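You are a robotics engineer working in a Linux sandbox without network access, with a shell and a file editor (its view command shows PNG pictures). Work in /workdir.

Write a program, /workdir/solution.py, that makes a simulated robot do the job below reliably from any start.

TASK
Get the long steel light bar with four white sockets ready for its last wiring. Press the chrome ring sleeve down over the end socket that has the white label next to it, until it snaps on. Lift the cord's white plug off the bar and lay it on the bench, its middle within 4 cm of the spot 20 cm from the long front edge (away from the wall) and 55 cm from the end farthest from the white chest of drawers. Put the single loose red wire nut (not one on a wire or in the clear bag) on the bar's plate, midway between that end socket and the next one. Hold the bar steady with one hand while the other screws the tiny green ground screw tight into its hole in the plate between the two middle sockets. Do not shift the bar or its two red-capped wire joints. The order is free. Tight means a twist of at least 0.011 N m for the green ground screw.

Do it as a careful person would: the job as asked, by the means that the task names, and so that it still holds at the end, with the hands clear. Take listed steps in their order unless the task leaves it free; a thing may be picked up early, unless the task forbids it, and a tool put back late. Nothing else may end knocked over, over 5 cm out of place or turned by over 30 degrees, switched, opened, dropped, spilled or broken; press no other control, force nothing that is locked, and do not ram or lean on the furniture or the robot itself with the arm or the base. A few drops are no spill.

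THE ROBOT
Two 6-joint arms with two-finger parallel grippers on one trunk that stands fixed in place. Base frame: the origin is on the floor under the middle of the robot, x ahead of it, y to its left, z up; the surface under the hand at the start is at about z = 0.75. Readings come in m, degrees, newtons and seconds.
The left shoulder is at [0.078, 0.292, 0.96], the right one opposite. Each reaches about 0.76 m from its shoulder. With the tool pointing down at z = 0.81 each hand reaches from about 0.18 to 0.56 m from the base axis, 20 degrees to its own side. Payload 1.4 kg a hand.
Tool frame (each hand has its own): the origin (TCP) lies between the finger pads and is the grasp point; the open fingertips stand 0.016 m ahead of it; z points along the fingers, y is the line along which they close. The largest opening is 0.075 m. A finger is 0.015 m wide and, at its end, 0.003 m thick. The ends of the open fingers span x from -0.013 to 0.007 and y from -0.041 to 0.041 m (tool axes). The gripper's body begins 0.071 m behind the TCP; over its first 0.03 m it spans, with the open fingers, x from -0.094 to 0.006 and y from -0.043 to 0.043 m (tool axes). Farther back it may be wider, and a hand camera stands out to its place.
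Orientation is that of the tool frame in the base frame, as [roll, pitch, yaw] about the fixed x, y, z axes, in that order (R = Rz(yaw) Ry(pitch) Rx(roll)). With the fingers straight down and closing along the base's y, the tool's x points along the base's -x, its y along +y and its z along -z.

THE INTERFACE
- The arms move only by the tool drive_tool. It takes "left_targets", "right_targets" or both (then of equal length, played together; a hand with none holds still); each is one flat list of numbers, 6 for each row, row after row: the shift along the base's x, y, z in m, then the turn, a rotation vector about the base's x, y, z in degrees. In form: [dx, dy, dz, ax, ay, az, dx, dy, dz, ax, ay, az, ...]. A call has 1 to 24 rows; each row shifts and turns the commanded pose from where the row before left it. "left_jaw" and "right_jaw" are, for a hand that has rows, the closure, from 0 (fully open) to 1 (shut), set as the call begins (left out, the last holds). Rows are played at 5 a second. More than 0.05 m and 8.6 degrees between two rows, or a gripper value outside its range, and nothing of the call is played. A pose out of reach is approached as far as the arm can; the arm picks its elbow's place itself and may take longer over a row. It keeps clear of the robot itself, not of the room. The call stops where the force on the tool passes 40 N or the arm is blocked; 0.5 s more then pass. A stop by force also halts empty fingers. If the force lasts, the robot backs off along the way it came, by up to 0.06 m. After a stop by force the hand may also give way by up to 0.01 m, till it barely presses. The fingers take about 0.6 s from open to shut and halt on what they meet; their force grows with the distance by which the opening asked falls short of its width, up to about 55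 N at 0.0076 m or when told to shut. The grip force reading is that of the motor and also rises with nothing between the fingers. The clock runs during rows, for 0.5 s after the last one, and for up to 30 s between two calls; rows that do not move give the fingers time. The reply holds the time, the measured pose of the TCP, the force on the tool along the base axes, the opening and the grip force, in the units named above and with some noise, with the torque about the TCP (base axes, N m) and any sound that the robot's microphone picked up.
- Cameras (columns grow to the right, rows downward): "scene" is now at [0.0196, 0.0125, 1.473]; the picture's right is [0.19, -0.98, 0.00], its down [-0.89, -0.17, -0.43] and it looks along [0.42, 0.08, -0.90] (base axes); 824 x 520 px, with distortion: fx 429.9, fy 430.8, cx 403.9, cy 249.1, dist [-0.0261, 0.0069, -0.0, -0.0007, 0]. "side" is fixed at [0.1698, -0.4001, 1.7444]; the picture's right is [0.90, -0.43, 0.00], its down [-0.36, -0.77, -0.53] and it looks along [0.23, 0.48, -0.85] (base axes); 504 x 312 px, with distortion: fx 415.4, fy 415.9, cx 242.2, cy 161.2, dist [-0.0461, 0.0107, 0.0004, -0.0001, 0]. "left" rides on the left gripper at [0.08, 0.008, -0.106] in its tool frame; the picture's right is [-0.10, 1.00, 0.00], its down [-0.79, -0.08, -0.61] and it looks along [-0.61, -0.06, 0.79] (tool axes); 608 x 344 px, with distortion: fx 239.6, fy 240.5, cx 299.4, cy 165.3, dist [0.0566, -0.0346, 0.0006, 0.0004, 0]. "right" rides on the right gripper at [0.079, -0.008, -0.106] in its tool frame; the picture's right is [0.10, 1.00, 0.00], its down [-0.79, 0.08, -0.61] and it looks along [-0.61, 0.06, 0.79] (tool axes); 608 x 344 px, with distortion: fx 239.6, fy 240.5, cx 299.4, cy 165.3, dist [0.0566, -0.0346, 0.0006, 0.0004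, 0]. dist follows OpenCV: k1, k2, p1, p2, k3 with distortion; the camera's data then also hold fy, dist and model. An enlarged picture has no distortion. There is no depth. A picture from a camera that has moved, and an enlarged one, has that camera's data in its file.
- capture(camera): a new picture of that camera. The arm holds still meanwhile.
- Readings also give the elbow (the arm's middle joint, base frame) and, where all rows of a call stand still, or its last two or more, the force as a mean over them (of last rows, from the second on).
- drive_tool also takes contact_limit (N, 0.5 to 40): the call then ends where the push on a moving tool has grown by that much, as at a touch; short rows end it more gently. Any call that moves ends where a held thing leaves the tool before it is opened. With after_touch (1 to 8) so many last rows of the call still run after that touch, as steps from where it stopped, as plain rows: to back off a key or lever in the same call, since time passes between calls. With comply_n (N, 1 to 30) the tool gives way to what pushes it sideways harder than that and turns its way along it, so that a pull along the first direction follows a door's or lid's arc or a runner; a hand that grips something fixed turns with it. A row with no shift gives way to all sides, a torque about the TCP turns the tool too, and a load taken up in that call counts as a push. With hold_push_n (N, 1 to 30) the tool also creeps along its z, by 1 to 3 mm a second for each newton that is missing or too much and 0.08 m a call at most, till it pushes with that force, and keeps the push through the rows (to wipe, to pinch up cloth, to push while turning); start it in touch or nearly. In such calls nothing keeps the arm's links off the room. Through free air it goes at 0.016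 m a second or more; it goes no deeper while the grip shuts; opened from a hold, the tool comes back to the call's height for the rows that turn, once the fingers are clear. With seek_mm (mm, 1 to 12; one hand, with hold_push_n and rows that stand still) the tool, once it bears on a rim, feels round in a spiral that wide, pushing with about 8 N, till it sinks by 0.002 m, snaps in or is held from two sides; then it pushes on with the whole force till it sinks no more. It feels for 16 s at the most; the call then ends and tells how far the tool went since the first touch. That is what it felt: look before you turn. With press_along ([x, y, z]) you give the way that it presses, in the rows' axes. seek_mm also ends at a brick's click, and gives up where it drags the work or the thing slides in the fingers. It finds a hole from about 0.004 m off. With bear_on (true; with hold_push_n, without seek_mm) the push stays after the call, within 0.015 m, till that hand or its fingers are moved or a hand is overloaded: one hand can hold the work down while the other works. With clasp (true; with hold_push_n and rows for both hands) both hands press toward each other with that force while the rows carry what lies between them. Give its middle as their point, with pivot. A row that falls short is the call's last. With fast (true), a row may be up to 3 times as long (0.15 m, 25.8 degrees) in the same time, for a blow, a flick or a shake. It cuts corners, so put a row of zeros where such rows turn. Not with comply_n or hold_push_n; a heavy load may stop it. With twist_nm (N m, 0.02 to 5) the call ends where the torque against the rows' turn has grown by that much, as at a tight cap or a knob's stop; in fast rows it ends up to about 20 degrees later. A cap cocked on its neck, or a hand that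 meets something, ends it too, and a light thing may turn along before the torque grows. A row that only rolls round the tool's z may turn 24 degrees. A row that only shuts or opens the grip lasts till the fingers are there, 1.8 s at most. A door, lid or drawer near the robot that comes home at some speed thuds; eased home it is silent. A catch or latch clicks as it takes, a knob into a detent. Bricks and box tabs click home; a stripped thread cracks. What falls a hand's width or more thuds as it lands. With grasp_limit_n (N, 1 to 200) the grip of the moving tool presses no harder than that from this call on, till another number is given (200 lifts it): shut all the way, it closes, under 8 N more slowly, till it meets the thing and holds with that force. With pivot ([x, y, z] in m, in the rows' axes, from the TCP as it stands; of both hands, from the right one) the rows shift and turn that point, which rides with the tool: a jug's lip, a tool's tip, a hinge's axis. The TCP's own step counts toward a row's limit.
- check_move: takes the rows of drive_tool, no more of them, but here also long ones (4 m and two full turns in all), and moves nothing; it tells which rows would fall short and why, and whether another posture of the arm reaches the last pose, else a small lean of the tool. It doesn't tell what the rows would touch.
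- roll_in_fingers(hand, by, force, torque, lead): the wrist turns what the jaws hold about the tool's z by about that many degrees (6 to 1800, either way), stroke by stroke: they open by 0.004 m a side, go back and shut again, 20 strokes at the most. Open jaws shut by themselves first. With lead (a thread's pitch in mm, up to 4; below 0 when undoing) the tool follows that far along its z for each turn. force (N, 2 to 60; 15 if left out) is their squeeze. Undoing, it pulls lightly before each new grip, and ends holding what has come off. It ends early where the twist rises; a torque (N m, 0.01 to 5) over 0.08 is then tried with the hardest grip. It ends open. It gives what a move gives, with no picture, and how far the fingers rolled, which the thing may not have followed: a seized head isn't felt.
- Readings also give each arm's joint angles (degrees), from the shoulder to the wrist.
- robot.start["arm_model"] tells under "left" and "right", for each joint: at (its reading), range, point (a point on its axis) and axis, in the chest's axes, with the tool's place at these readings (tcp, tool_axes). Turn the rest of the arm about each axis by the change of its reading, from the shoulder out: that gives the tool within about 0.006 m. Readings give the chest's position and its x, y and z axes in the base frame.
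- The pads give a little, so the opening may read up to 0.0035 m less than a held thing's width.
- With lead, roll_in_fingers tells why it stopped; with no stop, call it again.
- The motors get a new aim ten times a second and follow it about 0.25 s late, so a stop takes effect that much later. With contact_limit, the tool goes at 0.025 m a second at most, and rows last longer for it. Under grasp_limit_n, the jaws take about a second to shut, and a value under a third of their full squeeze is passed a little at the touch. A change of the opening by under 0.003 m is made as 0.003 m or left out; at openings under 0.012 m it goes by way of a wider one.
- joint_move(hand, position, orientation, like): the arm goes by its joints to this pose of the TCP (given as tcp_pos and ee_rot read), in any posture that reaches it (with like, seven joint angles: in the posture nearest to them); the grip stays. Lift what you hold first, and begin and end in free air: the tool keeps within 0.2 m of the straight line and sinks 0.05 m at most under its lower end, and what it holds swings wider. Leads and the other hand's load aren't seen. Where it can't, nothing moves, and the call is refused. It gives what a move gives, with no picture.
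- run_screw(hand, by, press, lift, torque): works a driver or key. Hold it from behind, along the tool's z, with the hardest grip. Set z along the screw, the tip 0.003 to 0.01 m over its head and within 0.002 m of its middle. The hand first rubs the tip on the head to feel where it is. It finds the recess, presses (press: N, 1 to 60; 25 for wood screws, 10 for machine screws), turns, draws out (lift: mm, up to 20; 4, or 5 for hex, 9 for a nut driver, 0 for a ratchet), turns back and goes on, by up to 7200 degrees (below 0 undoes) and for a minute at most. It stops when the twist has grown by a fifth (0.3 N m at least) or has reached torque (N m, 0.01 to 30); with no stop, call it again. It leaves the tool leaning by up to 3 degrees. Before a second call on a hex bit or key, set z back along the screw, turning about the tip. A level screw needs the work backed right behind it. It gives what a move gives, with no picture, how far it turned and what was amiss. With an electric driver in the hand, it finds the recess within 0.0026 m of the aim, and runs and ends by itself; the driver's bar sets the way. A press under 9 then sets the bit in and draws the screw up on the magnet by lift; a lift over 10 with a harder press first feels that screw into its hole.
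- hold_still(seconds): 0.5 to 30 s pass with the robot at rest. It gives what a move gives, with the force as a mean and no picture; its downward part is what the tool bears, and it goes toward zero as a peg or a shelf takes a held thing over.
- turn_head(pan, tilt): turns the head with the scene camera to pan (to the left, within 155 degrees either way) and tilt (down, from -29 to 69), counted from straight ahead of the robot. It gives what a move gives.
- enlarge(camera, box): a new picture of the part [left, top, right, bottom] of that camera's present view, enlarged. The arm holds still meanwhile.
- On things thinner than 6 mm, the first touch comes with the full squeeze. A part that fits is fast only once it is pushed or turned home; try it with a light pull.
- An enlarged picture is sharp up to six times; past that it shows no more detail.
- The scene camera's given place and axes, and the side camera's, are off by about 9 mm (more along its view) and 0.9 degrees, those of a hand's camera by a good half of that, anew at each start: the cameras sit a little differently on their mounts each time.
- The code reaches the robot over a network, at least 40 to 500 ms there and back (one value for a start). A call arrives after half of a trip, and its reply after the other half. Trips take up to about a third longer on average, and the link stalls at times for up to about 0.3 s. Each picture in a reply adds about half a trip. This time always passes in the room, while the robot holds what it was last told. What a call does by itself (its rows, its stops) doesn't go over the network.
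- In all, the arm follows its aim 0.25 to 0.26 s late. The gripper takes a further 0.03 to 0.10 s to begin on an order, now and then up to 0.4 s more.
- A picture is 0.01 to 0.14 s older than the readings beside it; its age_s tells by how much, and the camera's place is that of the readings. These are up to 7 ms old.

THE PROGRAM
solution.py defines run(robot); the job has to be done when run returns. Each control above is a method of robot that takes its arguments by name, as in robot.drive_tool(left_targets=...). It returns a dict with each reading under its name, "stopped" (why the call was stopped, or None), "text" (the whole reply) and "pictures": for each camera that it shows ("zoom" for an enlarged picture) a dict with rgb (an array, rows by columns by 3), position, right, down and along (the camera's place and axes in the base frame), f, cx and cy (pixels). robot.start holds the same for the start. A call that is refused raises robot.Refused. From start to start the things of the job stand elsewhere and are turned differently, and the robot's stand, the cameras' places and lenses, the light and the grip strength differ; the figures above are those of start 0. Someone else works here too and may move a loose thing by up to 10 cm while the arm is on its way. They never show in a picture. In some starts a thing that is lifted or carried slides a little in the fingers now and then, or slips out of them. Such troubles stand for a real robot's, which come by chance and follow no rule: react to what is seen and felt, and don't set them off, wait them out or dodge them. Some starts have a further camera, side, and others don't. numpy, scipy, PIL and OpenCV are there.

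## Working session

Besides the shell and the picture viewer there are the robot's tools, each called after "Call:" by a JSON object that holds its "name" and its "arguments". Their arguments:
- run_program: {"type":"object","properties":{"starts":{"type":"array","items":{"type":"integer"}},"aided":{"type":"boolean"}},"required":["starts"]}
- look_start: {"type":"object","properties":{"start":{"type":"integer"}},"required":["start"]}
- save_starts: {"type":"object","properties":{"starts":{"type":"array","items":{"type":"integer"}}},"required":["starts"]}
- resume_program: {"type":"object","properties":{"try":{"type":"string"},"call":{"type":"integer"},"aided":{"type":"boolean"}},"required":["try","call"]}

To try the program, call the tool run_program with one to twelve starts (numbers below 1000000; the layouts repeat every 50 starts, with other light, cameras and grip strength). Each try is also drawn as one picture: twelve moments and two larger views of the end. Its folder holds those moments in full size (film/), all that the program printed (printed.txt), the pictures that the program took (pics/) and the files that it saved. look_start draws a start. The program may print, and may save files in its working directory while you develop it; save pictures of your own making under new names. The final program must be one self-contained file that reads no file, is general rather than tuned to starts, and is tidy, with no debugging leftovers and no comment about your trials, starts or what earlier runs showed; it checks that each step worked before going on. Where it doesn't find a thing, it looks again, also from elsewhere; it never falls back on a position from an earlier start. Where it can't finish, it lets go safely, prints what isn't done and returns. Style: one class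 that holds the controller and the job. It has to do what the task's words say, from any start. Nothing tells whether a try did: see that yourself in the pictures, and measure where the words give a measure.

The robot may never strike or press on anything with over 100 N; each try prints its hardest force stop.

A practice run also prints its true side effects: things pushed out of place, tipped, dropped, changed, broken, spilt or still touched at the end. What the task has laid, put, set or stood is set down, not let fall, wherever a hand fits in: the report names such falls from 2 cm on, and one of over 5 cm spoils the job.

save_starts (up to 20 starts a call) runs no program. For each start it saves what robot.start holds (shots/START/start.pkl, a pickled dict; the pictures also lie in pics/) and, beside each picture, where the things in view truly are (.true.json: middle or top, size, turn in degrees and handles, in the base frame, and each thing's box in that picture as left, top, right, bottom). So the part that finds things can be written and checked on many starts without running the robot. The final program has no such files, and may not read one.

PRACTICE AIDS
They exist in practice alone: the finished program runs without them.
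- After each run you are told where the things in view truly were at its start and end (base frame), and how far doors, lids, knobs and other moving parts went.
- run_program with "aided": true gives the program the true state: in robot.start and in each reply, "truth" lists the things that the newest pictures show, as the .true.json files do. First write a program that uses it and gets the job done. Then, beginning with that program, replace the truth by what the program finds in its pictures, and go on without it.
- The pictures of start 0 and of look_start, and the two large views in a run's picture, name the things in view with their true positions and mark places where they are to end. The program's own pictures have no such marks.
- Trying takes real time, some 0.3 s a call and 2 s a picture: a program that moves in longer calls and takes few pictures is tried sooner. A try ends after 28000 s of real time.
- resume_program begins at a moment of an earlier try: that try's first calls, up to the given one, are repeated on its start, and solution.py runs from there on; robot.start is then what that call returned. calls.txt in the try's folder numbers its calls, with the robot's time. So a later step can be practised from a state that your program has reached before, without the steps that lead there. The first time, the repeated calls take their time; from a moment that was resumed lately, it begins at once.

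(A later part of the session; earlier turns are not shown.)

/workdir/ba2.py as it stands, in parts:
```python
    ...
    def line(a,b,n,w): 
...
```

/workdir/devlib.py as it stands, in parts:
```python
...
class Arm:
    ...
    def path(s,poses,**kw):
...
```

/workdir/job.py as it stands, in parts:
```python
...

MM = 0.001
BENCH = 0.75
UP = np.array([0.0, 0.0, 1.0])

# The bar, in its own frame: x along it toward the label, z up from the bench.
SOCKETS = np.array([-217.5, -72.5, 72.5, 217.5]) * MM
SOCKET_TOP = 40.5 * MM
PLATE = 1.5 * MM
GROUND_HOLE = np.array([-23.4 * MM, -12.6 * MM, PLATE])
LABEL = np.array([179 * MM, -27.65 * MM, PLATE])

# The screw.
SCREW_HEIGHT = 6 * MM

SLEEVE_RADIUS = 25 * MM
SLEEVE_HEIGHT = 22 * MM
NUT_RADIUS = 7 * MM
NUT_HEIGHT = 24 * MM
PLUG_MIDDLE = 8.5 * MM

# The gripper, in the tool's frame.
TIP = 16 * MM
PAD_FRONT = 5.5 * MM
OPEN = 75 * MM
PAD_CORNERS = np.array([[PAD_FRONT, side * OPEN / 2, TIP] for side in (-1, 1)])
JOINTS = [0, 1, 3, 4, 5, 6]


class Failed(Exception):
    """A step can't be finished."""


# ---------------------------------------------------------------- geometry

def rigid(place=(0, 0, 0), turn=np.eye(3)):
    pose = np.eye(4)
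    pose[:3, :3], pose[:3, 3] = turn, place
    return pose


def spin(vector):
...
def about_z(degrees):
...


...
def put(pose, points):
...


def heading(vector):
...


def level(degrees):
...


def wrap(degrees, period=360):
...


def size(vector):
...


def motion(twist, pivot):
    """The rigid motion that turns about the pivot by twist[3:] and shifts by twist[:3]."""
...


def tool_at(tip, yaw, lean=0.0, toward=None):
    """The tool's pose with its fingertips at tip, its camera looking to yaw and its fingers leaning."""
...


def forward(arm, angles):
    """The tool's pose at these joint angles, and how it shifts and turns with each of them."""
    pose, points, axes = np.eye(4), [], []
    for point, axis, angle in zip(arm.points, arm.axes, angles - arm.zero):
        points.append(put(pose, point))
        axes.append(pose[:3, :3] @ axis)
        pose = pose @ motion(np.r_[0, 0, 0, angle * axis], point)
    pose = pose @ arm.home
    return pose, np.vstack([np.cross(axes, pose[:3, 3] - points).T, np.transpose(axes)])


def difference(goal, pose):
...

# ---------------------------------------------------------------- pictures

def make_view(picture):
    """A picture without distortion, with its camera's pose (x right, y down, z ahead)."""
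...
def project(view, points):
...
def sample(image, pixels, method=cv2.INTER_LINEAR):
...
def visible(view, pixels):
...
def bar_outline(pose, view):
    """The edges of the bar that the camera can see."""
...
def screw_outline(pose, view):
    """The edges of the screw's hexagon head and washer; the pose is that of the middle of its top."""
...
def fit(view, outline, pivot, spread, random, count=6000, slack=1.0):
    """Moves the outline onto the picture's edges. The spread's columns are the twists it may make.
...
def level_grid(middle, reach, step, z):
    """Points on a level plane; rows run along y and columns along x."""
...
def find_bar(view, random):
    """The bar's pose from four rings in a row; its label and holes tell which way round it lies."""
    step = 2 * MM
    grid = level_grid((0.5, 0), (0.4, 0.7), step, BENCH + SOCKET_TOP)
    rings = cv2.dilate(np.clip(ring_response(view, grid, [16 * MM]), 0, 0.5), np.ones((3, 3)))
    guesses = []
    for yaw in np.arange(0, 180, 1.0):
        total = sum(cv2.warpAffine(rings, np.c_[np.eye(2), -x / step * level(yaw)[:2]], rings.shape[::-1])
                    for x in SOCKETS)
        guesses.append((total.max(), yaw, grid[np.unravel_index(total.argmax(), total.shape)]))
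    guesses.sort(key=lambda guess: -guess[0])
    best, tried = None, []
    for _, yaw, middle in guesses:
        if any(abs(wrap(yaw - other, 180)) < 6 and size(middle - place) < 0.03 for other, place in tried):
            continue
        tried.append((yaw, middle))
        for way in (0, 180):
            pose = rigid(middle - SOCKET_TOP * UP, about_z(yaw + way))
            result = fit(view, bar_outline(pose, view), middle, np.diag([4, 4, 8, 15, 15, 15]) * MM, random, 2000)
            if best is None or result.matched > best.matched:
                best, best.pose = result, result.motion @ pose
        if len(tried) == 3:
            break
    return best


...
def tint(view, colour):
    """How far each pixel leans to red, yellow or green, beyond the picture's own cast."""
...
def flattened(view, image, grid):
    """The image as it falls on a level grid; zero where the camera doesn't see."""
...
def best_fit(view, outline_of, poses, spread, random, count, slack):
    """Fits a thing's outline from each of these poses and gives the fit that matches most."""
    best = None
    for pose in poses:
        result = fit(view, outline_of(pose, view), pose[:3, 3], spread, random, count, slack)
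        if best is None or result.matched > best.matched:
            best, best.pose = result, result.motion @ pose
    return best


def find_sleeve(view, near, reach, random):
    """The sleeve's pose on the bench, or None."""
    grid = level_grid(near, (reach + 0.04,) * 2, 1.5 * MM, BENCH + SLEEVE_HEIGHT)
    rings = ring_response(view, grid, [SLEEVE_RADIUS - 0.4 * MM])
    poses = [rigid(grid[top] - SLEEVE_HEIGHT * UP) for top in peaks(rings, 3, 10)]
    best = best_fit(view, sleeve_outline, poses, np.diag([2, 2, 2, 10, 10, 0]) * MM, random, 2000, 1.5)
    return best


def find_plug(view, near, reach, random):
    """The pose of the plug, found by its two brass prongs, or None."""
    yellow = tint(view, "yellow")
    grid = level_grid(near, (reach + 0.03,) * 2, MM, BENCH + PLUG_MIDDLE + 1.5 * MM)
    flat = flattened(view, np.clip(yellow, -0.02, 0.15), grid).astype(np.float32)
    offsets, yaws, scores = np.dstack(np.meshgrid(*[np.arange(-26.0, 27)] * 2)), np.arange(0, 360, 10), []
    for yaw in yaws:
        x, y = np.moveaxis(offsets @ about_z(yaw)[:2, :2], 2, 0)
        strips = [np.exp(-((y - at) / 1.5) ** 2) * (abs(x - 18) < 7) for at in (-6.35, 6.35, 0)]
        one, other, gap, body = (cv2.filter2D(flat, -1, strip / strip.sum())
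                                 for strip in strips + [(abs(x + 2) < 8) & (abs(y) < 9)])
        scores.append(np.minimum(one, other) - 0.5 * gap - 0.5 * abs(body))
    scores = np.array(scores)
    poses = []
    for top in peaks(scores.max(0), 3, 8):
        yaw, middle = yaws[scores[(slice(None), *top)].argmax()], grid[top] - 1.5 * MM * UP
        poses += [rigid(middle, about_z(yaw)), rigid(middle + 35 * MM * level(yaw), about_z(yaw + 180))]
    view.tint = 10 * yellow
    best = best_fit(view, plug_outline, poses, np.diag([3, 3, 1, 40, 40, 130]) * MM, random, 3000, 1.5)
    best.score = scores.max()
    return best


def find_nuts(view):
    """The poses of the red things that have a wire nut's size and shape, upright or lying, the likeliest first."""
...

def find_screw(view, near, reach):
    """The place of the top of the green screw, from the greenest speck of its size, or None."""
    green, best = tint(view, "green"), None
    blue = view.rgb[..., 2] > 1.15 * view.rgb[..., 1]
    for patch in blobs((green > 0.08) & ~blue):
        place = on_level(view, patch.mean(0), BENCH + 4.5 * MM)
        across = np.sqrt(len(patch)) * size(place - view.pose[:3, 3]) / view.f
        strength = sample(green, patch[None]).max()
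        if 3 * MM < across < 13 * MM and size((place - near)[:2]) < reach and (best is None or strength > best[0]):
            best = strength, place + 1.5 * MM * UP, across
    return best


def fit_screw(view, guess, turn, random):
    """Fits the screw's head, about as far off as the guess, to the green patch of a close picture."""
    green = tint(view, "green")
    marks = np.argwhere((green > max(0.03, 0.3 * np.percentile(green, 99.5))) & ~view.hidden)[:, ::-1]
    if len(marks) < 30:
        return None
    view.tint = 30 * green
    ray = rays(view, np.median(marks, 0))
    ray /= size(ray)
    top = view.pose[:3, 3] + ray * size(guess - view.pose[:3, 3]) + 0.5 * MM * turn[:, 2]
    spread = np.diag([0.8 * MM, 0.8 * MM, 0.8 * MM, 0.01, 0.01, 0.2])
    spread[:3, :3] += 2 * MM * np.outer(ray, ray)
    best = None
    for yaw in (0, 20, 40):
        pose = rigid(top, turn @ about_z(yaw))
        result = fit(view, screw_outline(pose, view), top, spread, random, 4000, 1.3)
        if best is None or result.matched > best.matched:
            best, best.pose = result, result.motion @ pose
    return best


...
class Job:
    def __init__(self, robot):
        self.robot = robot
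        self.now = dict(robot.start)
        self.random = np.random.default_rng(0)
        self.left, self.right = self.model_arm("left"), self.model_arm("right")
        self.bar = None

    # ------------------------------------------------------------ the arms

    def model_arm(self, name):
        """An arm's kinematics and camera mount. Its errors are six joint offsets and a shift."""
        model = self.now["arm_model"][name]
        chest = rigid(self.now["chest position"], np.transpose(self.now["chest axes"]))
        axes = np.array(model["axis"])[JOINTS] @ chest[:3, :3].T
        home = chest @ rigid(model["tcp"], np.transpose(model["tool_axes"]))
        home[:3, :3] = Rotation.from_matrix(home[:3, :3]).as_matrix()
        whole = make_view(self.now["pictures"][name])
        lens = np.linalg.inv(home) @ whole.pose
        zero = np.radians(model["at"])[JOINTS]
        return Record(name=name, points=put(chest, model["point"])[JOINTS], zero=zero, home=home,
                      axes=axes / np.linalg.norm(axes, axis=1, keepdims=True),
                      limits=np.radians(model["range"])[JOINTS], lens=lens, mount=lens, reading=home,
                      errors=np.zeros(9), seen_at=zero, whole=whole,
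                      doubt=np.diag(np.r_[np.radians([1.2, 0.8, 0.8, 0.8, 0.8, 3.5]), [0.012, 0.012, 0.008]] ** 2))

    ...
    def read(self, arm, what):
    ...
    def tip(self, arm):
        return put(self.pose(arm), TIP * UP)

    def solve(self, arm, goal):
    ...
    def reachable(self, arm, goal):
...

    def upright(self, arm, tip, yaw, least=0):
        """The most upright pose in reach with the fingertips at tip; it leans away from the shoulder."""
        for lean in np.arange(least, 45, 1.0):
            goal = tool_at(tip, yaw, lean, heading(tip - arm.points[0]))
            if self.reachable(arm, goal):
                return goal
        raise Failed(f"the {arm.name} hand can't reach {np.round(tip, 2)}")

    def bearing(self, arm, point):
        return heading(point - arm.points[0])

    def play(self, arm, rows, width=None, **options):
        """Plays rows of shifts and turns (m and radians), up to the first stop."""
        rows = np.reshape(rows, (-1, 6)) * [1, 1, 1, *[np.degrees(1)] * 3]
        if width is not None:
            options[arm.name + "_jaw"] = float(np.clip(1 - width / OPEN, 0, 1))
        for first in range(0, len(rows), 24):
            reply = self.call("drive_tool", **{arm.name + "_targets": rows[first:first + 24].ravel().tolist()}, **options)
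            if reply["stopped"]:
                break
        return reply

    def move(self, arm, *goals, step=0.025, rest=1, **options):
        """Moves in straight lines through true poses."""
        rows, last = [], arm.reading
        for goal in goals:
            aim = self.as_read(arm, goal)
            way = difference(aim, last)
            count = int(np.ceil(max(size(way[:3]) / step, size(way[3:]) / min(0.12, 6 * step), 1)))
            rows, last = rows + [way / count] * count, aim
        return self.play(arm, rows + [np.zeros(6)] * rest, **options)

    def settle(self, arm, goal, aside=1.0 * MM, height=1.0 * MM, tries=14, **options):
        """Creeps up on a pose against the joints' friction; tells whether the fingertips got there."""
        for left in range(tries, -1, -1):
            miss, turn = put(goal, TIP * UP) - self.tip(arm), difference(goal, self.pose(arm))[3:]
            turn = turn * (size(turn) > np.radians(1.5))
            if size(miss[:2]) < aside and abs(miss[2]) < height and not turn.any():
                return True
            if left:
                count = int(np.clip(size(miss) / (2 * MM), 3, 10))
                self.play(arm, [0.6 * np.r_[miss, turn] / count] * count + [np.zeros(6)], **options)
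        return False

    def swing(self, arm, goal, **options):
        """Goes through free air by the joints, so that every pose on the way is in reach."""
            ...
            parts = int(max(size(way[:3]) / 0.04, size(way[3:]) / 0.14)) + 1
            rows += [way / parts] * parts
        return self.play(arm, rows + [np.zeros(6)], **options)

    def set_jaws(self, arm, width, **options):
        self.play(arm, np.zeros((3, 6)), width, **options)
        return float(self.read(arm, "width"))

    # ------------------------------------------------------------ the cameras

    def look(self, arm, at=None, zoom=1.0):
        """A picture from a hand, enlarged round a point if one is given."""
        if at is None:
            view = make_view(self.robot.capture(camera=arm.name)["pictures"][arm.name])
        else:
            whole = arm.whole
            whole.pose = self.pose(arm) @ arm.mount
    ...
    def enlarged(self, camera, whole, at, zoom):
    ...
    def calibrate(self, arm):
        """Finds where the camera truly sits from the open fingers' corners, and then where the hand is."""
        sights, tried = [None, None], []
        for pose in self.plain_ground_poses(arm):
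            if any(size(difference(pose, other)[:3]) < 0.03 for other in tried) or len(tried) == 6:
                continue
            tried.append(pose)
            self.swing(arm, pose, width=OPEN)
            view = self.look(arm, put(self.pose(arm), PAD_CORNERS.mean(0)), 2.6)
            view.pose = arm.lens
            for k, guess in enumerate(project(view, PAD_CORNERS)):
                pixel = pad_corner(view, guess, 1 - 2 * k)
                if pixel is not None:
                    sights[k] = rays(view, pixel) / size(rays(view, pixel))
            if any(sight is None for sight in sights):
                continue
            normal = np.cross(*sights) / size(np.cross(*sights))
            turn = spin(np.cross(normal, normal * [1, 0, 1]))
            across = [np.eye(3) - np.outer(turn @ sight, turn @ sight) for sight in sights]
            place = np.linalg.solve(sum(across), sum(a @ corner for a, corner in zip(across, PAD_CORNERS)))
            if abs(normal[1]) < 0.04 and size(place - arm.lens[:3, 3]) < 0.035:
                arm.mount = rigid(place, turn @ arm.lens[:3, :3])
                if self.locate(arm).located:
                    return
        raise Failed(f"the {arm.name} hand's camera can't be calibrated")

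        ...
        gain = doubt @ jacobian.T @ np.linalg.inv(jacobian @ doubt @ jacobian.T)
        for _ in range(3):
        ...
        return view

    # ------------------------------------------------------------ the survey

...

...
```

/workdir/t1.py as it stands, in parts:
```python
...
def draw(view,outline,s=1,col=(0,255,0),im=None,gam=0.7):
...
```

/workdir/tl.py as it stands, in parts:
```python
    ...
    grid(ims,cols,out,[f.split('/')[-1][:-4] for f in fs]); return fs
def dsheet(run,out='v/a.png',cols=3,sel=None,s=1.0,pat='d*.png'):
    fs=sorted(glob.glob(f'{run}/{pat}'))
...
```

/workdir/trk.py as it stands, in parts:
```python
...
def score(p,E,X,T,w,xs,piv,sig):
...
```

View /workdir/v/a.png

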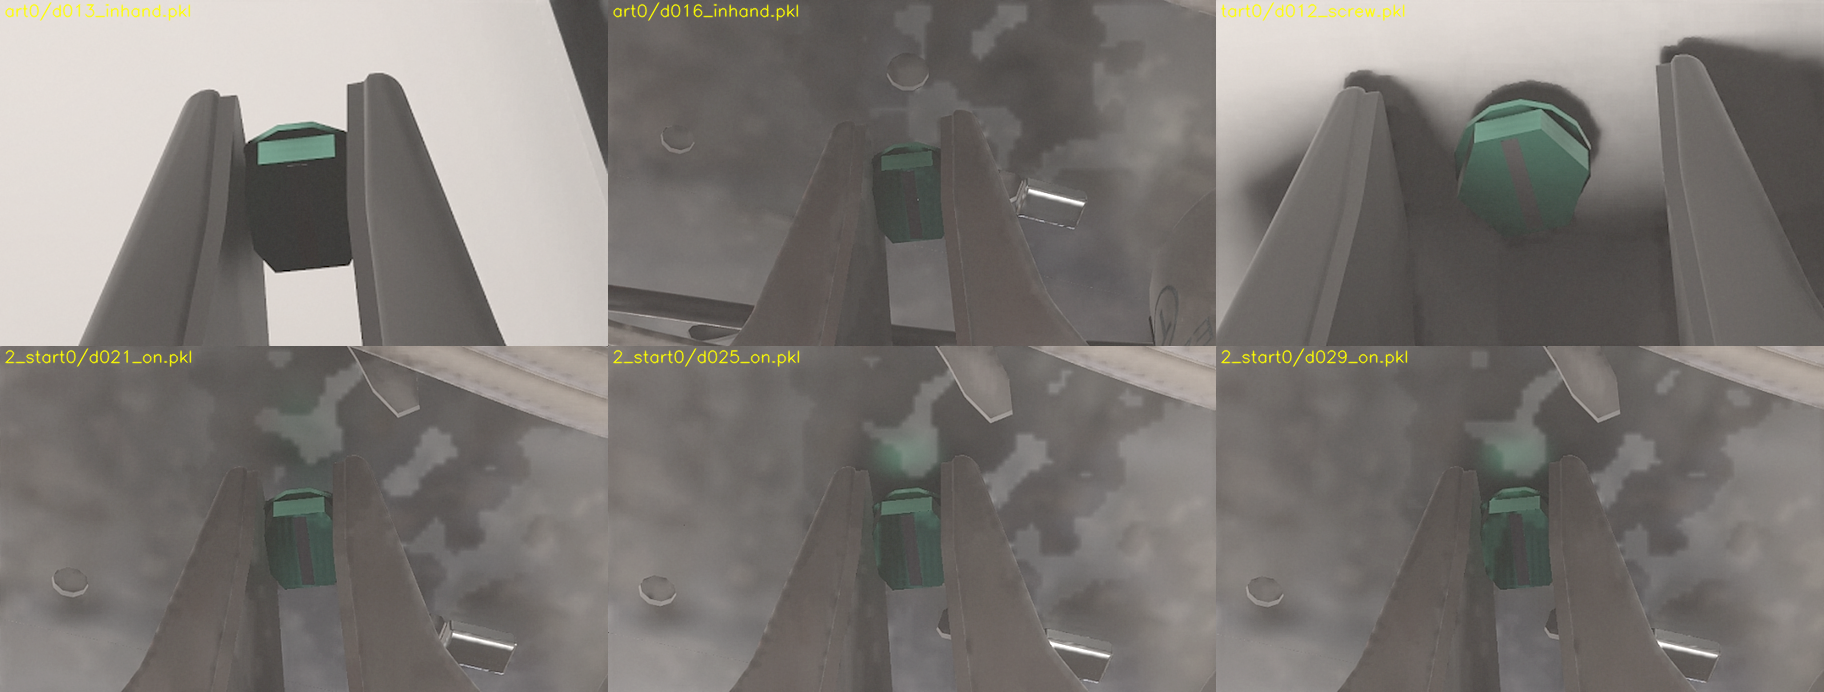

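```bash
cd /workdir; grep -v locate runs/023_start0/printed.txt | cut -c1-200; head -5 runs/026_start0/printed.txt | cut -c1-260;  grep -v locate runs/022_start0/printed.txt | cut -c1-120 | head -34
```

```text
 80 [ 0.2  0.8 -0.9] yaw 29.2 [0.43, 0.14, 1.91] [0.04, 0.04, -0.04] [-0.002  0.011] 0.0065 None [([0.492, 0.091, 0.755], -151.0, 4)]
0 82 [ 0.   0.9 -0.9] yaw 19.7 [-7.35, 3.31, 1.64] [-0.04, -0.02, 0.04] [-0.002  0.009] 0.0065 None [([0.492, 0.091, 0.755], -161.0, 3)]
1 84 [ 0.3  1.  -1. ] yaw 9.9 [-4.36, 2.3, 2.19] [-0.03, 0.01, 0.05] [0.003 0.005] 0.0065 None [([0.492, 0.091, 0.755], -170.0, 3)]
2 86 [ 0.3  1.  -0.8] yaw -0.3 [-7.88, 4.02, 1.77] [-0.04, 0.05, 0.05] [0.003 0.004] 0.0065 None [([0.492, 0.091, 0.755], 179.0, 2)]
3 88 [ 0.2  0.7 -0.7] yaw -10.2 [0.27, 0.63, 1.61] [0.0, 0.06, 0.05] [0.009 0.007] 0.0065 None [([0.492, 0.091, 0.755], 169.0, 3)]
4 90 [-0.1  1.  -0.7] yaw -20.3 [0.2, 0.33, 2.45] [-0.01, 0.03, 0.1] [0.013 0.008] 0.0065 None [([0.492, 0.091, 0.755], 159.0, 4)]
5 92 [ 0.4  0.7 -0.4] yaw -30.1 [7.68, -3.16, 2.07] [0.03, 0.11, 0.06] [0.017 0.005] 0.0065 None [([0.492, 0.091, 0.755], 149.0, 4)]
6 94 [ 0.3  0.5 -0.5] yaw -40.4 [-2.81, 1.65, 1.46] [0.01, 0.0, 0.06] [0.015 0.009] 0.0065 None [([0.492, 0.091, 0.755], 139.0, 3)]
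7 96 [ 0.3  0.3 -0.5] yaw -50.2 [3.26, -1.34, 1.38] [0.01, 0.03, 0.06] [0.02  0.007] 0.0065 None [([0.492, 0.091, 0.755], 129.0, 4)]
 98 [ 0.4  0.3 -1.2] yaw -50.1 [3.26, -1.34, 1.38] [0.01, 0.03, 0.06] [0.019 0.008] 0.0065 None [([0.492, 0.091, 0.755], 129.0, 3)]
== MARK turned 100
pull 101 [-0.3  0.8 -1.2] yaw -50.2 [2.24, -0.83, -0.42] [0.01, 0.08, 0.08] [0.016 0.007] 0.0065 None [([0.492, 0.091, 0.755], 129.0, 4)]
pull 103 [-0.9  1.1 -1. ] yaw -50.2 [-9.68, 5.13, -0.43] [0.02, 0.07, 0.1] [0.012 0.008] 0.0065 None [([0.492, 0.091, 0.755], 129.0, 5)]
pull 105 [-0.8  1.1 -0.7] yaw -50.2 [5.22, -2.6, -1.65] [0.04, 0.09, 0.08] [0.013 0.01 ] 0.0065 None [([0.492, 0.091, 0.755], 129.0, 3)]
pull 107 [-1.1  1.3 -0.5] yaw -50.3 [-4.42, 2.54, -2.97] [0.04, 0.02, 0.03] [0.011 0.01 ] 0.0065 None [([0.492, 0.091, 0.755], 129.0, 2)]
pull 109 [-1.5  1.3 -0.2] yaw -50.3 [-7.66, 4.53, -3.94] [0.08, 0.08, 0.06] [0.007 0.011] 0.0066 None [([0.491, 0.092, 0.755], 129.0, 6)]
0 c94 open(1.4 2.2 2.3) up(-2.2 3.5 3.4) back(0.2 -4.4 7.5) loc(-1.3 -7.1 7.4) low22(1.0 0.0 1.1) shut(0.5 0.4 1.2) 0.007 38.4 turn(0.2 -0.6 1.9) -36 0.0065 Fz 1.3  ([0.492, 0.092, 0.755], 82.0) False
1 c123 open(0.3 -0.5 1.9) up(-2.6 0.9 3.6) back(-2.3 -0.2 4.0) loc(-2.6 -1.2 4.2) low7(-0.6 0.1 2.0) shut(-0.9 -0.0 1.8) 0.0065 41.6 turn(-1.0 0.5 2.2) -36 0.0065 Fz -0.6  ([0.492, 0.092, 0.755], 22.0) False
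2 c137 open(-1.4 0.4 2.1) up(-0.5 1.4 8.3) back(-1.8 -0.5 7.4) loc(-1.7 -1.2 7.9) low12(-0.7 0.3 1.2) shut(-0.7 -0.0 1.3) 0.0066 24.1 turn(-0.7 -0.1 1.7) -37 0.0066 Fz -0.3  ([0.492, 0.092, 0.755], -37.0) False
3 c156 open(-0.8 -0.1 1.5) up(-0.2 0.7 7.3) back(-1.5 -0.9 9.7) loc(-1.9 -1.3 10.1) low16(0.2 -0.3 1.6) shut(-0.2 0.1 3.3) 0.0065 38.7 turn(-0.0 -0.4 3.5) -36 0.0065 Fz -0.3  ([0.492, 0.092, 0.754], -96.0) False
4 c179 open(-0.0 -0.3 3.5) up(-2.1 0.6 6.8) back(-0.2 -0.2 4.4) loc(-0.2 -0.7 4.3) low13(-0.5 0.2 1.3) shut(-1.3 -0.0 2.5) 0.0066 25.5 turn(-1.0 0.0 2.7) -36 0.0066 Fz 0.6  ([0.492, 0.092, 0.754], -156.0) False
0 66 [0.  0.5 0. ] [ 0.5 -0.2  2.1] [-4.85, 2.22, 0.43] [-0.004  0.007]
1 67 [-0.2  0.1 -0.5] [ 0.5 -0.4  2. ] [-0.96, 0.67, 0.65] [-0.004  0.007]
2 68 [-0.2  0.2 -0.5] [ 0.5 -0.4  1.9] [0.07, 0.3, 0.91] [-0.004  0.007]
3 69 [-0.2  0.2 -0.5] [ 0.4 -0.4  1.8] [1.41, -0.3, 0.76] [-0.004  0.007]
     [-0.3 -1.4  2.1] [([0.492, 0.09, 0.758], -152.0, 1)]
4 73 [0.2 0.5 0. ] [-0.3  0.4 -0.6] [3.19, -0.51, 0.43] [-0.003  0.012]
5 74 [ 0.2 -0.2 -0.5] [-0.2  0.4 -0.6] [5.04, -1.81, 0.63] [-0.001  0.011]
6 75 [ 0.1 -0.2 -0.5] [-0.5  0.1 -0.7] [1.21, 0.28, 0.41] [-0.002  0.01 ]
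7 76 [ 0.3 -0.1 -0.5] [-0.5  0.1 -0.6] [-1.33, 1.16, 0.68] [-0.003  0.012]
     [-0.3  0.2 -0.7] [([0.492, 0.091, 0.755], -152.0, 4)]
8 80 [ 0.2 -0.1 -0.5] [-0.   0.8 -0.7] [0.26, 0.37, 0.93] [-0.002  0.011]
9 81 [ 0.  -0.4 -0.5] [-0.   0.8 -0.7] [0.65, 0.55, 0.98] [-0.002  0.011]
10 82 [ 0.  -0.4 -0.5] [ 0.1  0.8 -0.7] [-0.44, 0.93, 1.17] [-0.002  0.011]
11 83 [-0.  -0.4 -0.5] [-0.   0.7 -0.7] [-3.15, 2.21, 0.77] [-0.002  0.011]
     [-0.2  0.3 -0.6] [([0.492, 0.091, 0.755], -151.0, 4)]
12 87 [ 0.1 -0.1 -0.5] [-0.1  0.9 -0.6] [-3.08, 1.57, 1.03] [-0.003  0.011]
13 88 [ 0.  -0.4 -0.5] [-0.1  0.9 -0.6] [-5.59, 3.46, 1.31] [-0.003  0.011]
14 89 [ 0.  -0.4 -0.5] [-0.1  0.8 -0.6] [-4.21, 2.71, 1.65] [-0.003  0.011]
15 90 [ 0.  -0.4 -0.5] [ 0.1  0.8 -1. ] [-7.61, 4.23, 1.51] [-0.004  0.012]
     [-0.3  0.3 -0.6] [([0.492, 0.091, 0.755], -151.0, 5)]
16 94 [ 0.2 -0.1 -0.5] [ 0.2  1.2 -0.9] [-3.35, 2.59, 1.99] [-0.004  0.013]
17 95 [-0.1 -0.5 -0.5] [ 0.3  1.2 -0.9] [-6.86, 3.77, 1.92] [-0.007  0.013]
18 96 [-0.1 -0.5 -0.5] [ 0.2  1.2 -1. ] [-7.7, 4.43, 1.59] [-0.008  0.015]
19 97 [-0.1 -0.5 -0.5] [ 0.4  1.1 -0.9] [3.35, -0.15, 2.67] [-0.007  0.013]
     [-0.2  0.3 -0.7] [([0.492, 0.091, 0.755], -151.0, 5)]
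20 101 [ 0.1 -0.2 -0.5] [ 0.3  1.1 -1.1] [2.7, -0.12, 2.25] [-0.005  0.015]
21 102 [-0.1 -0.5 -0.5] [ 0.3  1.  -1.2] [-1.12, 1.43, 2.25] [-0.005  0.015]
22 103 [-0.1 -0.5 -0.5] [ 0.3  1.  -1.2] [4.19, -0.06, 3.23] [-0.005  0.015]
23 104 [-0.1 -0.5 -0.5] [ 0.3  0.9 -1.3] [-4.2, 3.29, 2.37] [-0.006  0.016]
     [-0.1  0.4 -0.9] [([0.492, 0.091, 0.755], -152.0, 5)]
24 108 [ 0.  -0.2 -0.5] [ 0.3  1.2 -1.3] [-5.3, 3.25, 2.12] [-0.006  0.016]
25 109 [-0.2 -0.5 -0.5] [ 0.3  1.2 -1.3] [-3.8, 2.79, 2.94] [-0.006  0.016]
== MARK on 109
```

```bash
cd /workdir; python3 - <<'E'
s=open('job.py').read()

# ---- constants
a=s.index('MM = 0.001'); b=s.index('# ---------------------------------------------------------------- geometry')
s=s[:a]+'''MM = 0.001
UP = np.array([0.0, 0.0, 1.0])
STILL = np.zeros(6)

# The bench, and the plug's spot on it. The chest of drawers stands at its right end.
BENCH = 0.75
CLEAR = BENCH + 0.115
SPOT_FROM_FRONT = 0.20
SPOT_FROM_LEFT_END = 0.55

# The bar, in its own frame: x along it toward the label, z up from the bench.
SOCKETS = np.array([-217.5, -72.5, 72.5, 217.5]) * MM
SOCKET_TOP = 40.5 * MM
PLATE = 1.5 * MM
GROUND_HOLE = np.array([-23.4 * MM, -12.6 * MM, PLATE])
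LABEL = np.array([179 * MM, -27.65 * MM, PLATE])
FLANGE = np.array([185 * MM, -52.2 * MM, PLATE])
NUT_SPOT = np.array([SOCKETS[2:].mean(), -3 * MM, PLATE])
SLEEVE_SEAT = np.array([SOCKETS[3], 0, 21 * MM])
PAST_THE_LEADS = -27 * MM
STROKE = (108, 46)  # The hand's yaws on the bar between which the fingers clear the socket and the leads.

# The small parts.
SCREW_HEIGHT = 6 * MM
SLEEVE_RADIUS = 25 * MM
SLEEVE_HEIGHT = 22 * MM
NUT_RADIUS = 7 * MM
NUT_HEIGHT = 24 * MM
PLUG_MIDDLE = 8.5 * MM

# The gripper, in the tool's frame.
TIP = 16 * MM
PAD_FRONT = 5.5 * MM
OPEN = 75 * MM
PAD_CORNERS = np.array([[PAD_FRONT, side * OPEN / 2, TIP] for side in (-1, 1)])
JOINTS = [0, 1, 3, 4, 5, 6]


class Failed(Exception):
    """A step can't be finished."""


class Slipped(Failed):
    """A thing isn't in the fingers where it should be."""


'''+s[b:]

s=s.replace('''def forward(arm, angles):''','''def tip_of(pose):
    return put(pose, TIP * UP)


def yaw_of(pose):
    return heading(-pose[:3, 0])


def forward(arm, angles):''')

s=s.replace('''    best = best_fit(view, sleeve_outline, poses, np.diag([2, 2, 2, 10, 10, 0]) * MM, random, 2000, 1.5)
    return best
''','''    best = best_fit(view, sleeve_outline, poses, np.diag([2, 2, 2, 10, 10, 0]) * MM, random, 2000, 1.5)
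    return best.pose if best.matched > 70 and best.share > 0.55 else None
''')
s=s.replace('''    best.score = scores.max()
    return best
''','''    del view.tint
    return best.pose if scores.max() > 0.015 and best.matched > 45 and best.share > 0.4 else None


def find_cord(view, bar, along):
    """The point where the white cord passes this place along the bar, in front of the sockets, or None."""
    x, y = np.meshgrid(np.arange(-12, 13) * MM, np.arange(-55, -8, 0.5) * MM)
    bright, best = np.log(view.rgb.astype(np.float32).mean(2) + 4), (0.08, None)
    for slope in np.arange(-0.4, 0.41, 0.05):
        pixels = project(view, put(bar, np.dstack([along + x, y + slope * x, np.full_like(x, 4.5 * MM)])))
        across = np.median(sample(bright, pixels), axis=1)
        ridge = np.minimum(across[7:-15], across[15:-7]) - np.maximum(across[:-22], across[22:])
        ridge = np.convolve(ridge, np.ones(3) / 3, "same") * visible(view, pixels)[11:-11].all(1)
        if ridge.max() > best[0]:
            best = ridge.max(), put(bar, [along, y[11 + ridge.argmax(), 0], PLATE])
    return best[1]


def strongest_line(score, grid, headings):
    """The level line along which a map's score adds up highest: its normal, its offset and that sum."""
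    lines = []
    for normal in map(level, headings):
        offsets = (grid @ normal).ravel()
        sums = np.convolve(np.bincount(((offsets - offsets.min()) / (3 * MM)).astype(int), score.ravel()), [1, 2, 1], "same")
        lines.append((normal, offsets.min() + (sums.argmax() + 0.5) * 3 * MM, sums.max() / 4))
    return max(lines, key=lambda line: line[2])


def find_spot(views):
    """The plug's spot, from the white band along the bench's front and from its left end, or None."""
    def brightness(grid, aside):
        flats = [flattened(view, view.rgb.astype(np.float32).mean(2) + 4, grid + aside) for view in views]
        return np.log(np.where(np.max(flats, 0) > 0, np.max(flats, 0), np.nan))

    grid = level_grid((0.15, 0), (0.15, 0.9), 3 * MM, BENCH)
    beside = np.maximum(*(brightness(grid, [side * 16 * MM, 0, 0]) for side in (-1, 1)))
    band = np.nan_to_num(np.clip(brightness(grid, 0) - beside - 0.1, 0, 0.4))
    inward, front, band_strength = strongest_line(band, grid, np.arange(-8, 8.1, 0.25))
    grid = level_grid((front + 0.5, 0.75), (0.18, 0.25), 3 * MM, BENCH)
    step = np.nan_to_num(np.clip(brightness(grid, [0, -4 * MM, 0]) - brightness(grid, [0, 4 * MM, 0]), 0, 0.8))
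    leftward, end, step_strength = strongest_line(step, grid, [heading(inward) + 90])
    if band_strength < 5 or step_strength < 10:
        return None
    return (front - 6 * MM + SPOT_FROM_FRONT) * inward + (end - SPOT_FROM_LEFT_END) * leftward + BENCH * UP
''')
s=s.replace('''def find_screw(view, near, reach):
    """The place of the top of the green screw, from the greenest speck of its size, or None."""
    green, best = tint(view, "green"), None''','''def find_screw(view, near, reach, _):
    """The rough pose of the top of the green screw, from the greenest speck of its size, or None."""
    green, best = tint(view, "green"), (0, None)''')
s=s.replace('''and (best is None or strength > best[0]):
            best = strength, place + 1.5 * MM * UP, across
    return best
''','''and strength > best[0]:
            best = strength, rigid(place + 1.5 * MM * UP)
    return best[1]
''')
s=s.replace('''    best = None
    for yaw in (0, 20, 40):
        pose = rigid(top, turn @ about_z(yaw))
        result = fit(view, screw_outline(pose, view), top, spread, random, 4000, 1.3)
        if best is None or result.matched > best.matched:
            best, best.pose = result, result.motion @ pose
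    return best
''','''    poses = [rigid(top, turn @ about_z(yaw)) for yaw in (0, 20, 40)]
    best = best_fit(view, screw_outline, poses, spread, random, 4000, 1.3)
    return best.pose if best.share > 0.5 and best.matched > 25 else None
''')
s=s.replace('''"""Fits the screw's head, about as far off as the guess, to the green patch of a close picture."""''','''"""The pose of the top of the screw, about as far off as the guess, from a close picture, or None."""''')
s=s.replace('''        for way in (0, 180):
            pose = rigid(middle - SOCKET_TOP * UP, about_z(yaw + way))
            result = fit(view, bar_outline(pose, view), middle, np.diag([4, 4, 8, 15, 15, 15]) * MM, random, 2000)
            if best is None or result.matched > best.matched:
                best, best.pose = result, result.motion @ pose
''','''        poses = [rigid(middle - SOCKET_TOP * UP, about_z(yaw + way)) for way in (0, 180)]
        result = best_fit(view, bar_outline, poses, np.diag([4, 4, 8, 15, 15, 15]) * MM, random, 2000, 1)
        if best is None or result.matched > best.matched:
            best = result
''')

# ---- the class
s=s.replace('''        self.bar = None
''','''        self.bar = self.overview = self.head = self.spot = None
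        self.other_nuts = []
        self.plug = Record(name="plug", arm=self.left, find=find_plug, zoom=2, pose=None)
        self.screw = Record(name="ground screw", arm=self.left, find=find_screw, zoom=2.5, pose=None)
        self.sleeve = Record(name="sleeve", arm=self.right, find=find_sleeve, zoom=2, pose=None)
        self.nut = Record(name="wire nut", arm=self.right, find=self.find_nut, zoom=2, pose=None)
''')
s=s.replace("errors=np.zeros(9), seen_at=zero, whole=whole,","errors=np.zeros(9), seen_at=zero, whole=whole, holds=0.0, calibrated=False,")
s=s.replace("        return put(self.pose(arm), TIP * UP)\n","        return tip_of(self.pose(arm))\n")
s=s.replace("put(goal, TIP * UP) - self.tip(arm)","tip_of(goal) - self.tip(arm)")
s=s.replace("[np.zeros(6)]","[STILL]").replace("self.play(arm, np.zeros((3, 6)), width, **options)","self.play(arm, [STILL] * 3, width, **options)")
a=s.index('    def upright(self'); b=s.index('    def bearing(self')
s=s[:a]+'''    def in_reach(self, arm, pose, height=0.0, least=0):
        """The pose raised by a height and leant about its fingertips, away from the shoulder, till it is in reach."""
        pose = rigid(height * UP) @ pose
        axis = np.cross(level(self.bearing(arm, tip_of(pose))), UP)
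        for lean in np.radians(np.arange(least, 45)):
            goal = motion(np.r_[0, 0, 0, lean * axis], tip_of(pose)) @ pose
            if self.reachable(arm, goal):
                return goal
        raise Failed(f"the {arm.name} hand can't reach {np.round(tip_of(pose), 2)}")

    def least_lean(self, arm, places):
        """The least lean toward the camera's side with which all these fingertip places and yaws are in reach."""
        for lean in range(40):
            if all(self.reachable(arm, tool_at(tip, yaw, lean)) for tip, yaw in places):
                return lean + 1
        raise Failed(f"the {arm.name} hand can't reach {np.round(places[0][0], 2)}")

'''+s[b:]
s=s.replace('''            if reply["stopped"]:
                break
        return reply
''','''            if reply["stopped"]:
                break
        if arm.holds and reply["stopped"]:
            self.call("hold_still", seconds=1)
        if self.read(arm, "width") < 0.55 * arm.holds:
            arm.holds = 0.0
            raise Slipped(f"the {arm.name} hand has lost its hold")
        return reply
''')
a=s.index('    def set_jaws(self'); b=s.index('    # ------------------------------------------------------------ the cameras')
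s=s[:a]+'''    def overhead(self, arm, pose):
        """A pose above this one that clears all on the bench; the far wrist keeps back, away from the lamp."""
        tip = tip_of(pose)
        least = np.clip(150 * (size((tip - arm.points[0])[:2]) - 0.38), 0, 22)
        return self.in_reach(arm, tool_at(tip, yaw_of(pose)), max(0, CLEAR - tip[2]), least)

    def withdraw(self, arm, height=0.065):
        """Draws the fingers back along themselves to this height over the bench."""
        pose, rise = self.pose(arm), BENCH + height - self.tip(arm)[2]
        if rise > 0.01:
            self.move(arm, self.in_reach(arm, rigid(rise * pose[:3, 2] / pose[2, 2]) @ pose), step=0.01)

    def travel(self, arm, goal, width=None):
        """Takes an empty hand up, across and down to the goal."""
        if size((tip_of(goal) - self.tip(arm))[:2]) > 0.02 or abs(wrap(yaw_of(goal) - yaw_of(self.pose(arm)))) > 15:
            self.withdraw(arm)
            if self.tip(arm)[2] < CLEAR - 0.015:
                self.swing(arm, self.overhead(arm, self.pose(arm)))
            if tip_of(goal)[2] < CLEAR - 0.015:
                self.swing(arm, self.overhead(arm, goal), width=width)
        self.swing(arm, goal, width=width)

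    def park(self, arm, aside=0.44):
        """Takes a hand up and to its own side, out of the head's view of the work."""
        tip = np.array([0.3, aside * np.sign(arm.points[0, 1]), BENCH + 0.2])
        if size(tip - self.tip(arm)) > 0.04:
            self.travel(arm, self.in_reach(arm, tool_at(tip, self.bearing(arm, tip))))

    def lower(self, arm, point, target, pace, tolerance):
        """Steers a point that rides with the tool slowly down onto the target; tells whether it got there."""
        stalled, lowest = 0, np.inf
        for _ in range(60):
            miss = put(self.pose(arm), point) - target
            if miss[2] < 0:
                return True
            down = pace * (size(miss[:2]) < tolerance + 0.3 * miss[2])
            stalled, lowest = (0, miss[2]) if miss[2] < lowest - 0.5 * MM else (stalled + down, lowest)
            if stalled > 14 * MM:
                break
            self.play(arm, [np.r_[np.clip(-0.5 * miss[:2], -pace, pace), -down, 0, 0, 0] / 4] * 4 + [STILL])
        return False

    def grip(self, arm, force, narrowest, widest):
        """Shuts the fingers on something of about the expected width."""
        self.play(arm, [STILL] * 7, 0, grasp_limit_n=force)
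        width = float(self.read(arm, "width"))
        if not narrowest < width < widest:
            raise Slipped(f"the {arm.name} hand's grip has missed")
        arm.holds = width

    def release(self, arm, width):
        arm.holds = 0.0
        self.play(arm, [STILL] * 4, min(width, OPEN))

    def let_go(self, arm):
        """Sets down whatever the hand holds, opens it a little and draws it back."""
        try:
            if arm.holds and self.tip(arm)[2] > BENCH + 0.015:
                depth = self.tip(arm)[2] - BENCH - 3 * MM
                self.move(arm, rigid(-depth * UP) @ self.pose(arm), step=0.004, contact_limit=5)
        except Slipped:
            pass
        self.release(arm, float(self.read(arm, "width")) + 0.014)
        self.withdraw(arm)

'''+s[b:]
s=s.replace("            self.swing(arm, pose, width=OPEN)\n            view = self.look(arm, put","            self.travel(arm, pose, OPEN)\n            view = self.look(arm, put")
s=s.replace('''                if self.locate(arm).located:
                    return
''','''                arm.calibrated = self.locate(arm).located
                if arm.calibrated:
                    return
''')
a=s.index('    # ------------------------------------------------------------ the survey')
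s=s[:a]+'''    def head_view(self, at=None, zoom=1.0):
        """A picture from the head, set right by the bar, and enlarged round a point if one is given."""
        if at is None:
            view = make_view(self.robot.capture(camera="scene")["pictures"]["scene"])
        else:
            view = self.enlarged("scene", self.head, at, zoom)
        view.pose = self.head.pose
        return view

    # ------------------------------------------------------------ finding things

    def find_the_bar(self):
        """Finds the bar, which from then on is the frame for the head's camera and both hands."""
        for pan, tilt, aside in ((0, 62, 0.44), (0, 52, 0.5), (20, 58, 0.5), (-20, 58, 0.5)):
            for arm in (self.left, self.right):
                self.park(arm, aside)
            self.call("turn_head", pan=pan, tilt=tilt)
            self.head = make_view(self.robot.capture(camera="scene")["pictures"]["scene"])
            rough = find_bar(self.head, self.random).pose
            self.overview = self.enlarged("scene", self.head, rough[:3, 3], 2.2)
            poses = [rough @ rigid(turn=about_z(way)) for way in (0, 180)]
            best = best_fit(self.overview, bar_outline, poses, np.diag([2, 2, 5, 15, 15, 8]) * MM, self.random, 6000, 1)
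            if best.matched > 300 and best.share > 0.55:
                self.bar = rigid([*best.pose[:2, 3], BENCH], about_z(heading(best.pose[:3, 0])))
                self.head.pose = self.overview.pose = self.bar @ np.linalg.inv(best.pose) @ self.overview.pose
                return
        raise Failed("the light bar isn't to be seen")

    def find_the_spot(self):
        """Measures the plug's spot from the bench's edges, moving the arms out of the way of each."""
        views = [self.head]
        for aside in (0.22, 0.32, 0.52):
            for arm in (self.left, self.right):
                self.park(arm, aside)
            views.append(self.head_view())
            self.spot = find_spot(views)
            if self.spot is not None:
                return
        raise Failed("the bench's edges aren't to be seen")

    def find_nut(self, view, near, reach, _):
        """The pose of the loose wire nut, or None. Those on wires and in the bag lie in pairs."""
        nuts = find_nuts(view)

        def merit(nut):
            paired = any(0 < size(nut.pose[:3, 3] - other.pose[:3, 3]) < 0.035 for other in nuts)
            return nut.share + 0.2 * nut.upright - 0.3 * paired

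        free = [nut for nut in nuts if size(nut.pose[:3, 3] - near) < reach
                and size((nut.pose[:3, 3] - self.right.points[0])[:2]) < 0.66
                and all(size(nut.pose[:3, 3] - other) > 0.014 for other in self.other_nuts)]
        loose = max(free, key=merit, default=None)
        if loose is None or not self.other_nuts and merit(loose) < 0.8:
            return None
        self.other_nuts = self.other_nuts or [nut.pose[:3, 3] for nut in nuts if nut is not loose]
        return loose.pose

    def seek(self, thing):
        """Looks for a thing with the head and then, from several sides, with its hand."""
        arm, known = thing.arm, thing.pose is not None
        near = (thing.pose if known else self.bar)[:3, 3]
        self.park(arm)
        for zoom, reach in ((4, 0.14), (2.2, 0.4), (1.4, 0.55))[0 if known else 1:]:
            found = thing.find(self.head_view(near, zoom), near, reach, self.random)
            if found is not None:
                thing.pose = found
                return
        for aside in (0, -0.1, 0.1):
            bearing = self.bearing(arm, near) + 200 * aside
            tip = near + aside * level(bearing + 90) - 0.05 * level(bearing)
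            self.travel(arm, self.overhead(arm, tool_at(tip, self.bearing(arm, tip))), OPEN)
            found = thing.find(self.locate(arm), near, 0.25, self.random)
            if found is not None:
                thing.pose = found
                return
        raise Failed(f"the {thing.name} isn't to be seen")

    def close_in(self, thing, grasp, width, heights, least=0):
        """Brings the open fingers down to the last of these heights over their grasp, following the thing."""
        arm = thing.arm
        for _ in range(6):
            self.travel(arm, self.in_reach(arm, grasp(thing.pose), heights[0], least), width)
            for height in heights[1:]:
                self.locate(arm)
                place = thing.pose[:3, 3]
                seen = thing.find(self.look(arm, place, thing.zoom), place, 0.04, self.random)
                if seen is None:
                    self.seek(thing)
                    break
                thing.pose = seen
                if size((seen[:3, 3] - place)[:2]) > 0.012:
                    break
                goal = self.in_reach(arm, grasp(seen), height)
                if size(difference(goal, self.pose(arm))[:3]) > 0.03:
                    self.move(arm, rigid(4 * MM * UP) @ goal, step=0.01)
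                self.settle(arm, goal, 1.2 * MM, 1.5 * MM + 0.1 * height)
            else:
                return
        raise Failed(f"the hand can't get at the {thing.name}")

    def on_bar(self, point):
        return put(np.linalg.inv(self.bar), point)

    # ------------------------------------------------------------ the plug

    def draw_through(self, along):
        """Draws the plug by its cord along the plate, from this place to beyond the leads that arch over it."""
        arm, yaw = self.left, heading(self.bar[:3, 0])
        grip_at = -38 * MM if along > 0.05 else min(along - 0.145, -0.135)
        cord = put(self.bar, [grip_at, -0.033, PLATE])
        self.travel(arm, self.in_reach(arm, tool_at(cord, yaw), 0.06), 0.02)
        for height in (0.028, 0.012, 1.5 * MM):
            self.locate(arm)
            seen = find_cord(self.look(arm, cord, 2.5), self.bar, grip_at)
            if seen is None and height > 0.02:
                raise Slipped("the cord isn't to be seen on the plate")
            cord = cord if seen is None else seen
            self.settle(arm, self.in_reach(arm, tool_at(cord, yaw), height), 1.3 * MM, 1.5 * MM + 0.1 * height)
        self.grip(arm, 20, 2.5 * MM, 9 * MM)
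        end = grip_at - (along - PAST_THE_LEADS) - 5 * MM
        for x, z in ((grip_at - 4 * MM, 0.015), (grip_at - 0.025, 0.016), (end, 0.016), (end, 0.005)):
            if x >= end:
                goal = self.in_reach(arm, tool_at(put(self.bar, [x, -0.038, z]), yaw))
                if self.move(arm, goal, step=0.006)["stopped"]:
                    raise Failed("the plug is caught")
        self.release(arm, 0.02)

    def carry_plug(self):
        """Lifts the plug, carries it low over the cord and lays it on its spot."""
        arm = self.left

        def grasp(plug):
            yaw = heading(plug[:3, 0])
            yaw += 180 * (abs(wrap(yaw - self.bearing(arm, plug[:3, 3]))) > 105)
            away = self.on_bar(plug[:3, 3])[1] > -0.06
            return tool_at(plug[:3, 3] - 3.5 * MM * UP, yaw, 5 * away, yaw + 90)

        self.close_in(self.plug, grasp, 0.032, (0.06, 0.02, 0))
        self.grip(arm, 25, 0.017, 0.028)
        start, middle = self.pose(arm), self.plug.pose[:3, 3]
        turn = np.radians(wrap(self.bearing(arm, self.spot) - 80 - yaw_of(start)))
        way = self.spot + PLUG_MIDDLE * UP - middle
        for share, height in ((0, 0.032), (0.1, 0.032), (0.5, 0.032), (1, 0.025), (1, 0.004)):
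            goal = motion(np.r_[share * way, 0, 0, share * turn], middle) @ start
            self.move(arm, self.in_reach(arm, goal, height), step=0.008)
        self.locate(arm)
        self.lower(arm, TIP * UP, tip_of(goal) - MM * UP, 2 * MM, 5 * MM)
        self.release(arm, 0.042)
        self.plug.pose = rigid(self.spot + PLUG_MIDDLE * UP)

    def lay_plug(self):
        """One round of work on the plug; tells whether it was found lying on its spot."""
        if self.spot is None:
            self.find_the_spot()
        self.ready(self.left)
        self.seek(self.plug)
        middle = self.plug.pose[:3, 3]
        if size((middle - self.spot)[:2]) < 0.022:
            return True
        along, across, _ = self.on_bar(middle)
        if along > PAST_THE_LEADS + 0.014 and abs(across) < 0.06:
            self.draw_through(along)
            self.plug.pose = self.bar @ rigid([PAST_THE_LEADS, -0.02, PLUG_MIDDLE], about_z(45))
        else:
            self.carry_plug()
        return False

    # ------------------------------------------------------------ the ground screw

    def hold_bar(self):
        """Takes the bar's front flange in the right hand and bears down on it."""
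        arm = self.right
        grasp = tool_at(put(self.bar, FLANGE), heading(self.bar[:3, 0]))
        self.travel(arm, self.in_reach(arm, grasp, 0.07), 0.016)
        self.locate(arm)
        self.move(arm, self.in_reach(arm, grasp, 0.024), step=0.01)
        for height in (0.011, 0.003):
            self.locate(arm)
            self.settle(arm, self.in_reach(arm, grasp, height), MM, 1.5 * MM)
        self.grip(arm, 25, 0.5 * MM, 5 * MM)
        self.play(arm, [STILL] * 10, hold_push_n=8, bear_on=True)

    def measure_screw(self, guess, turn=np.eye(3)):
        return fit_screw(self.look(self.left, guess, 8), guess, turn, self.random)

    def pick_screw(self, lean):
        """Takes the screw by its head; gives the place of its point in the tool's frame."""
        arm = self.left

        def grasp(screw):
            top = screw[:3, 3]
            return self.in_reach(arm, tool_at(top - 3.2 * MM * UP, self.bearing(arm, top) - 105, lean), least=5)

        self.close_in(self.screw, grasp, 0.018, (0.055, 0.02, 0.008), least=12)
        for _ in range(4):
            seen = self.measure_screw(self.screw.pose[:3, 3])
            if seen is None:
                raise Slipped("the screw isn't standing between the fingers")
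            self.screw.pose = seen
            miss = tip_of(grasp(seen)) - self.tip(arm)
            if abs(miss[2]) < MM and size(miss) < 2 * MM:
                break
            self.settle(arm, grasp(seen), 1.3 * MM, 0.7 * MM)
        self.grip(arm, 30, 5 * MM, 9.5 * MM)
        top = put(np.linalg.inv(self.pose(arm)), self.screw.pose[:3, 3]) * [1, 0, 1]
        return top - SCREW_HEIGHT * tool_at(top, 0, lean)[2, :3]

    def turn_screw(self, point, yaw, **options):
        """Turns the left hand about the upright through a point that rides with it, to this yaw on the bar."""
        pose = self.pose(self.left)
        turn = wrap(yaw + heading(self.bar[:3, 0]) - yaw_of(pose))
        angles = np.radians(np.linspace(0, turn, int(abs(turn) / 12) + 2)[1:])
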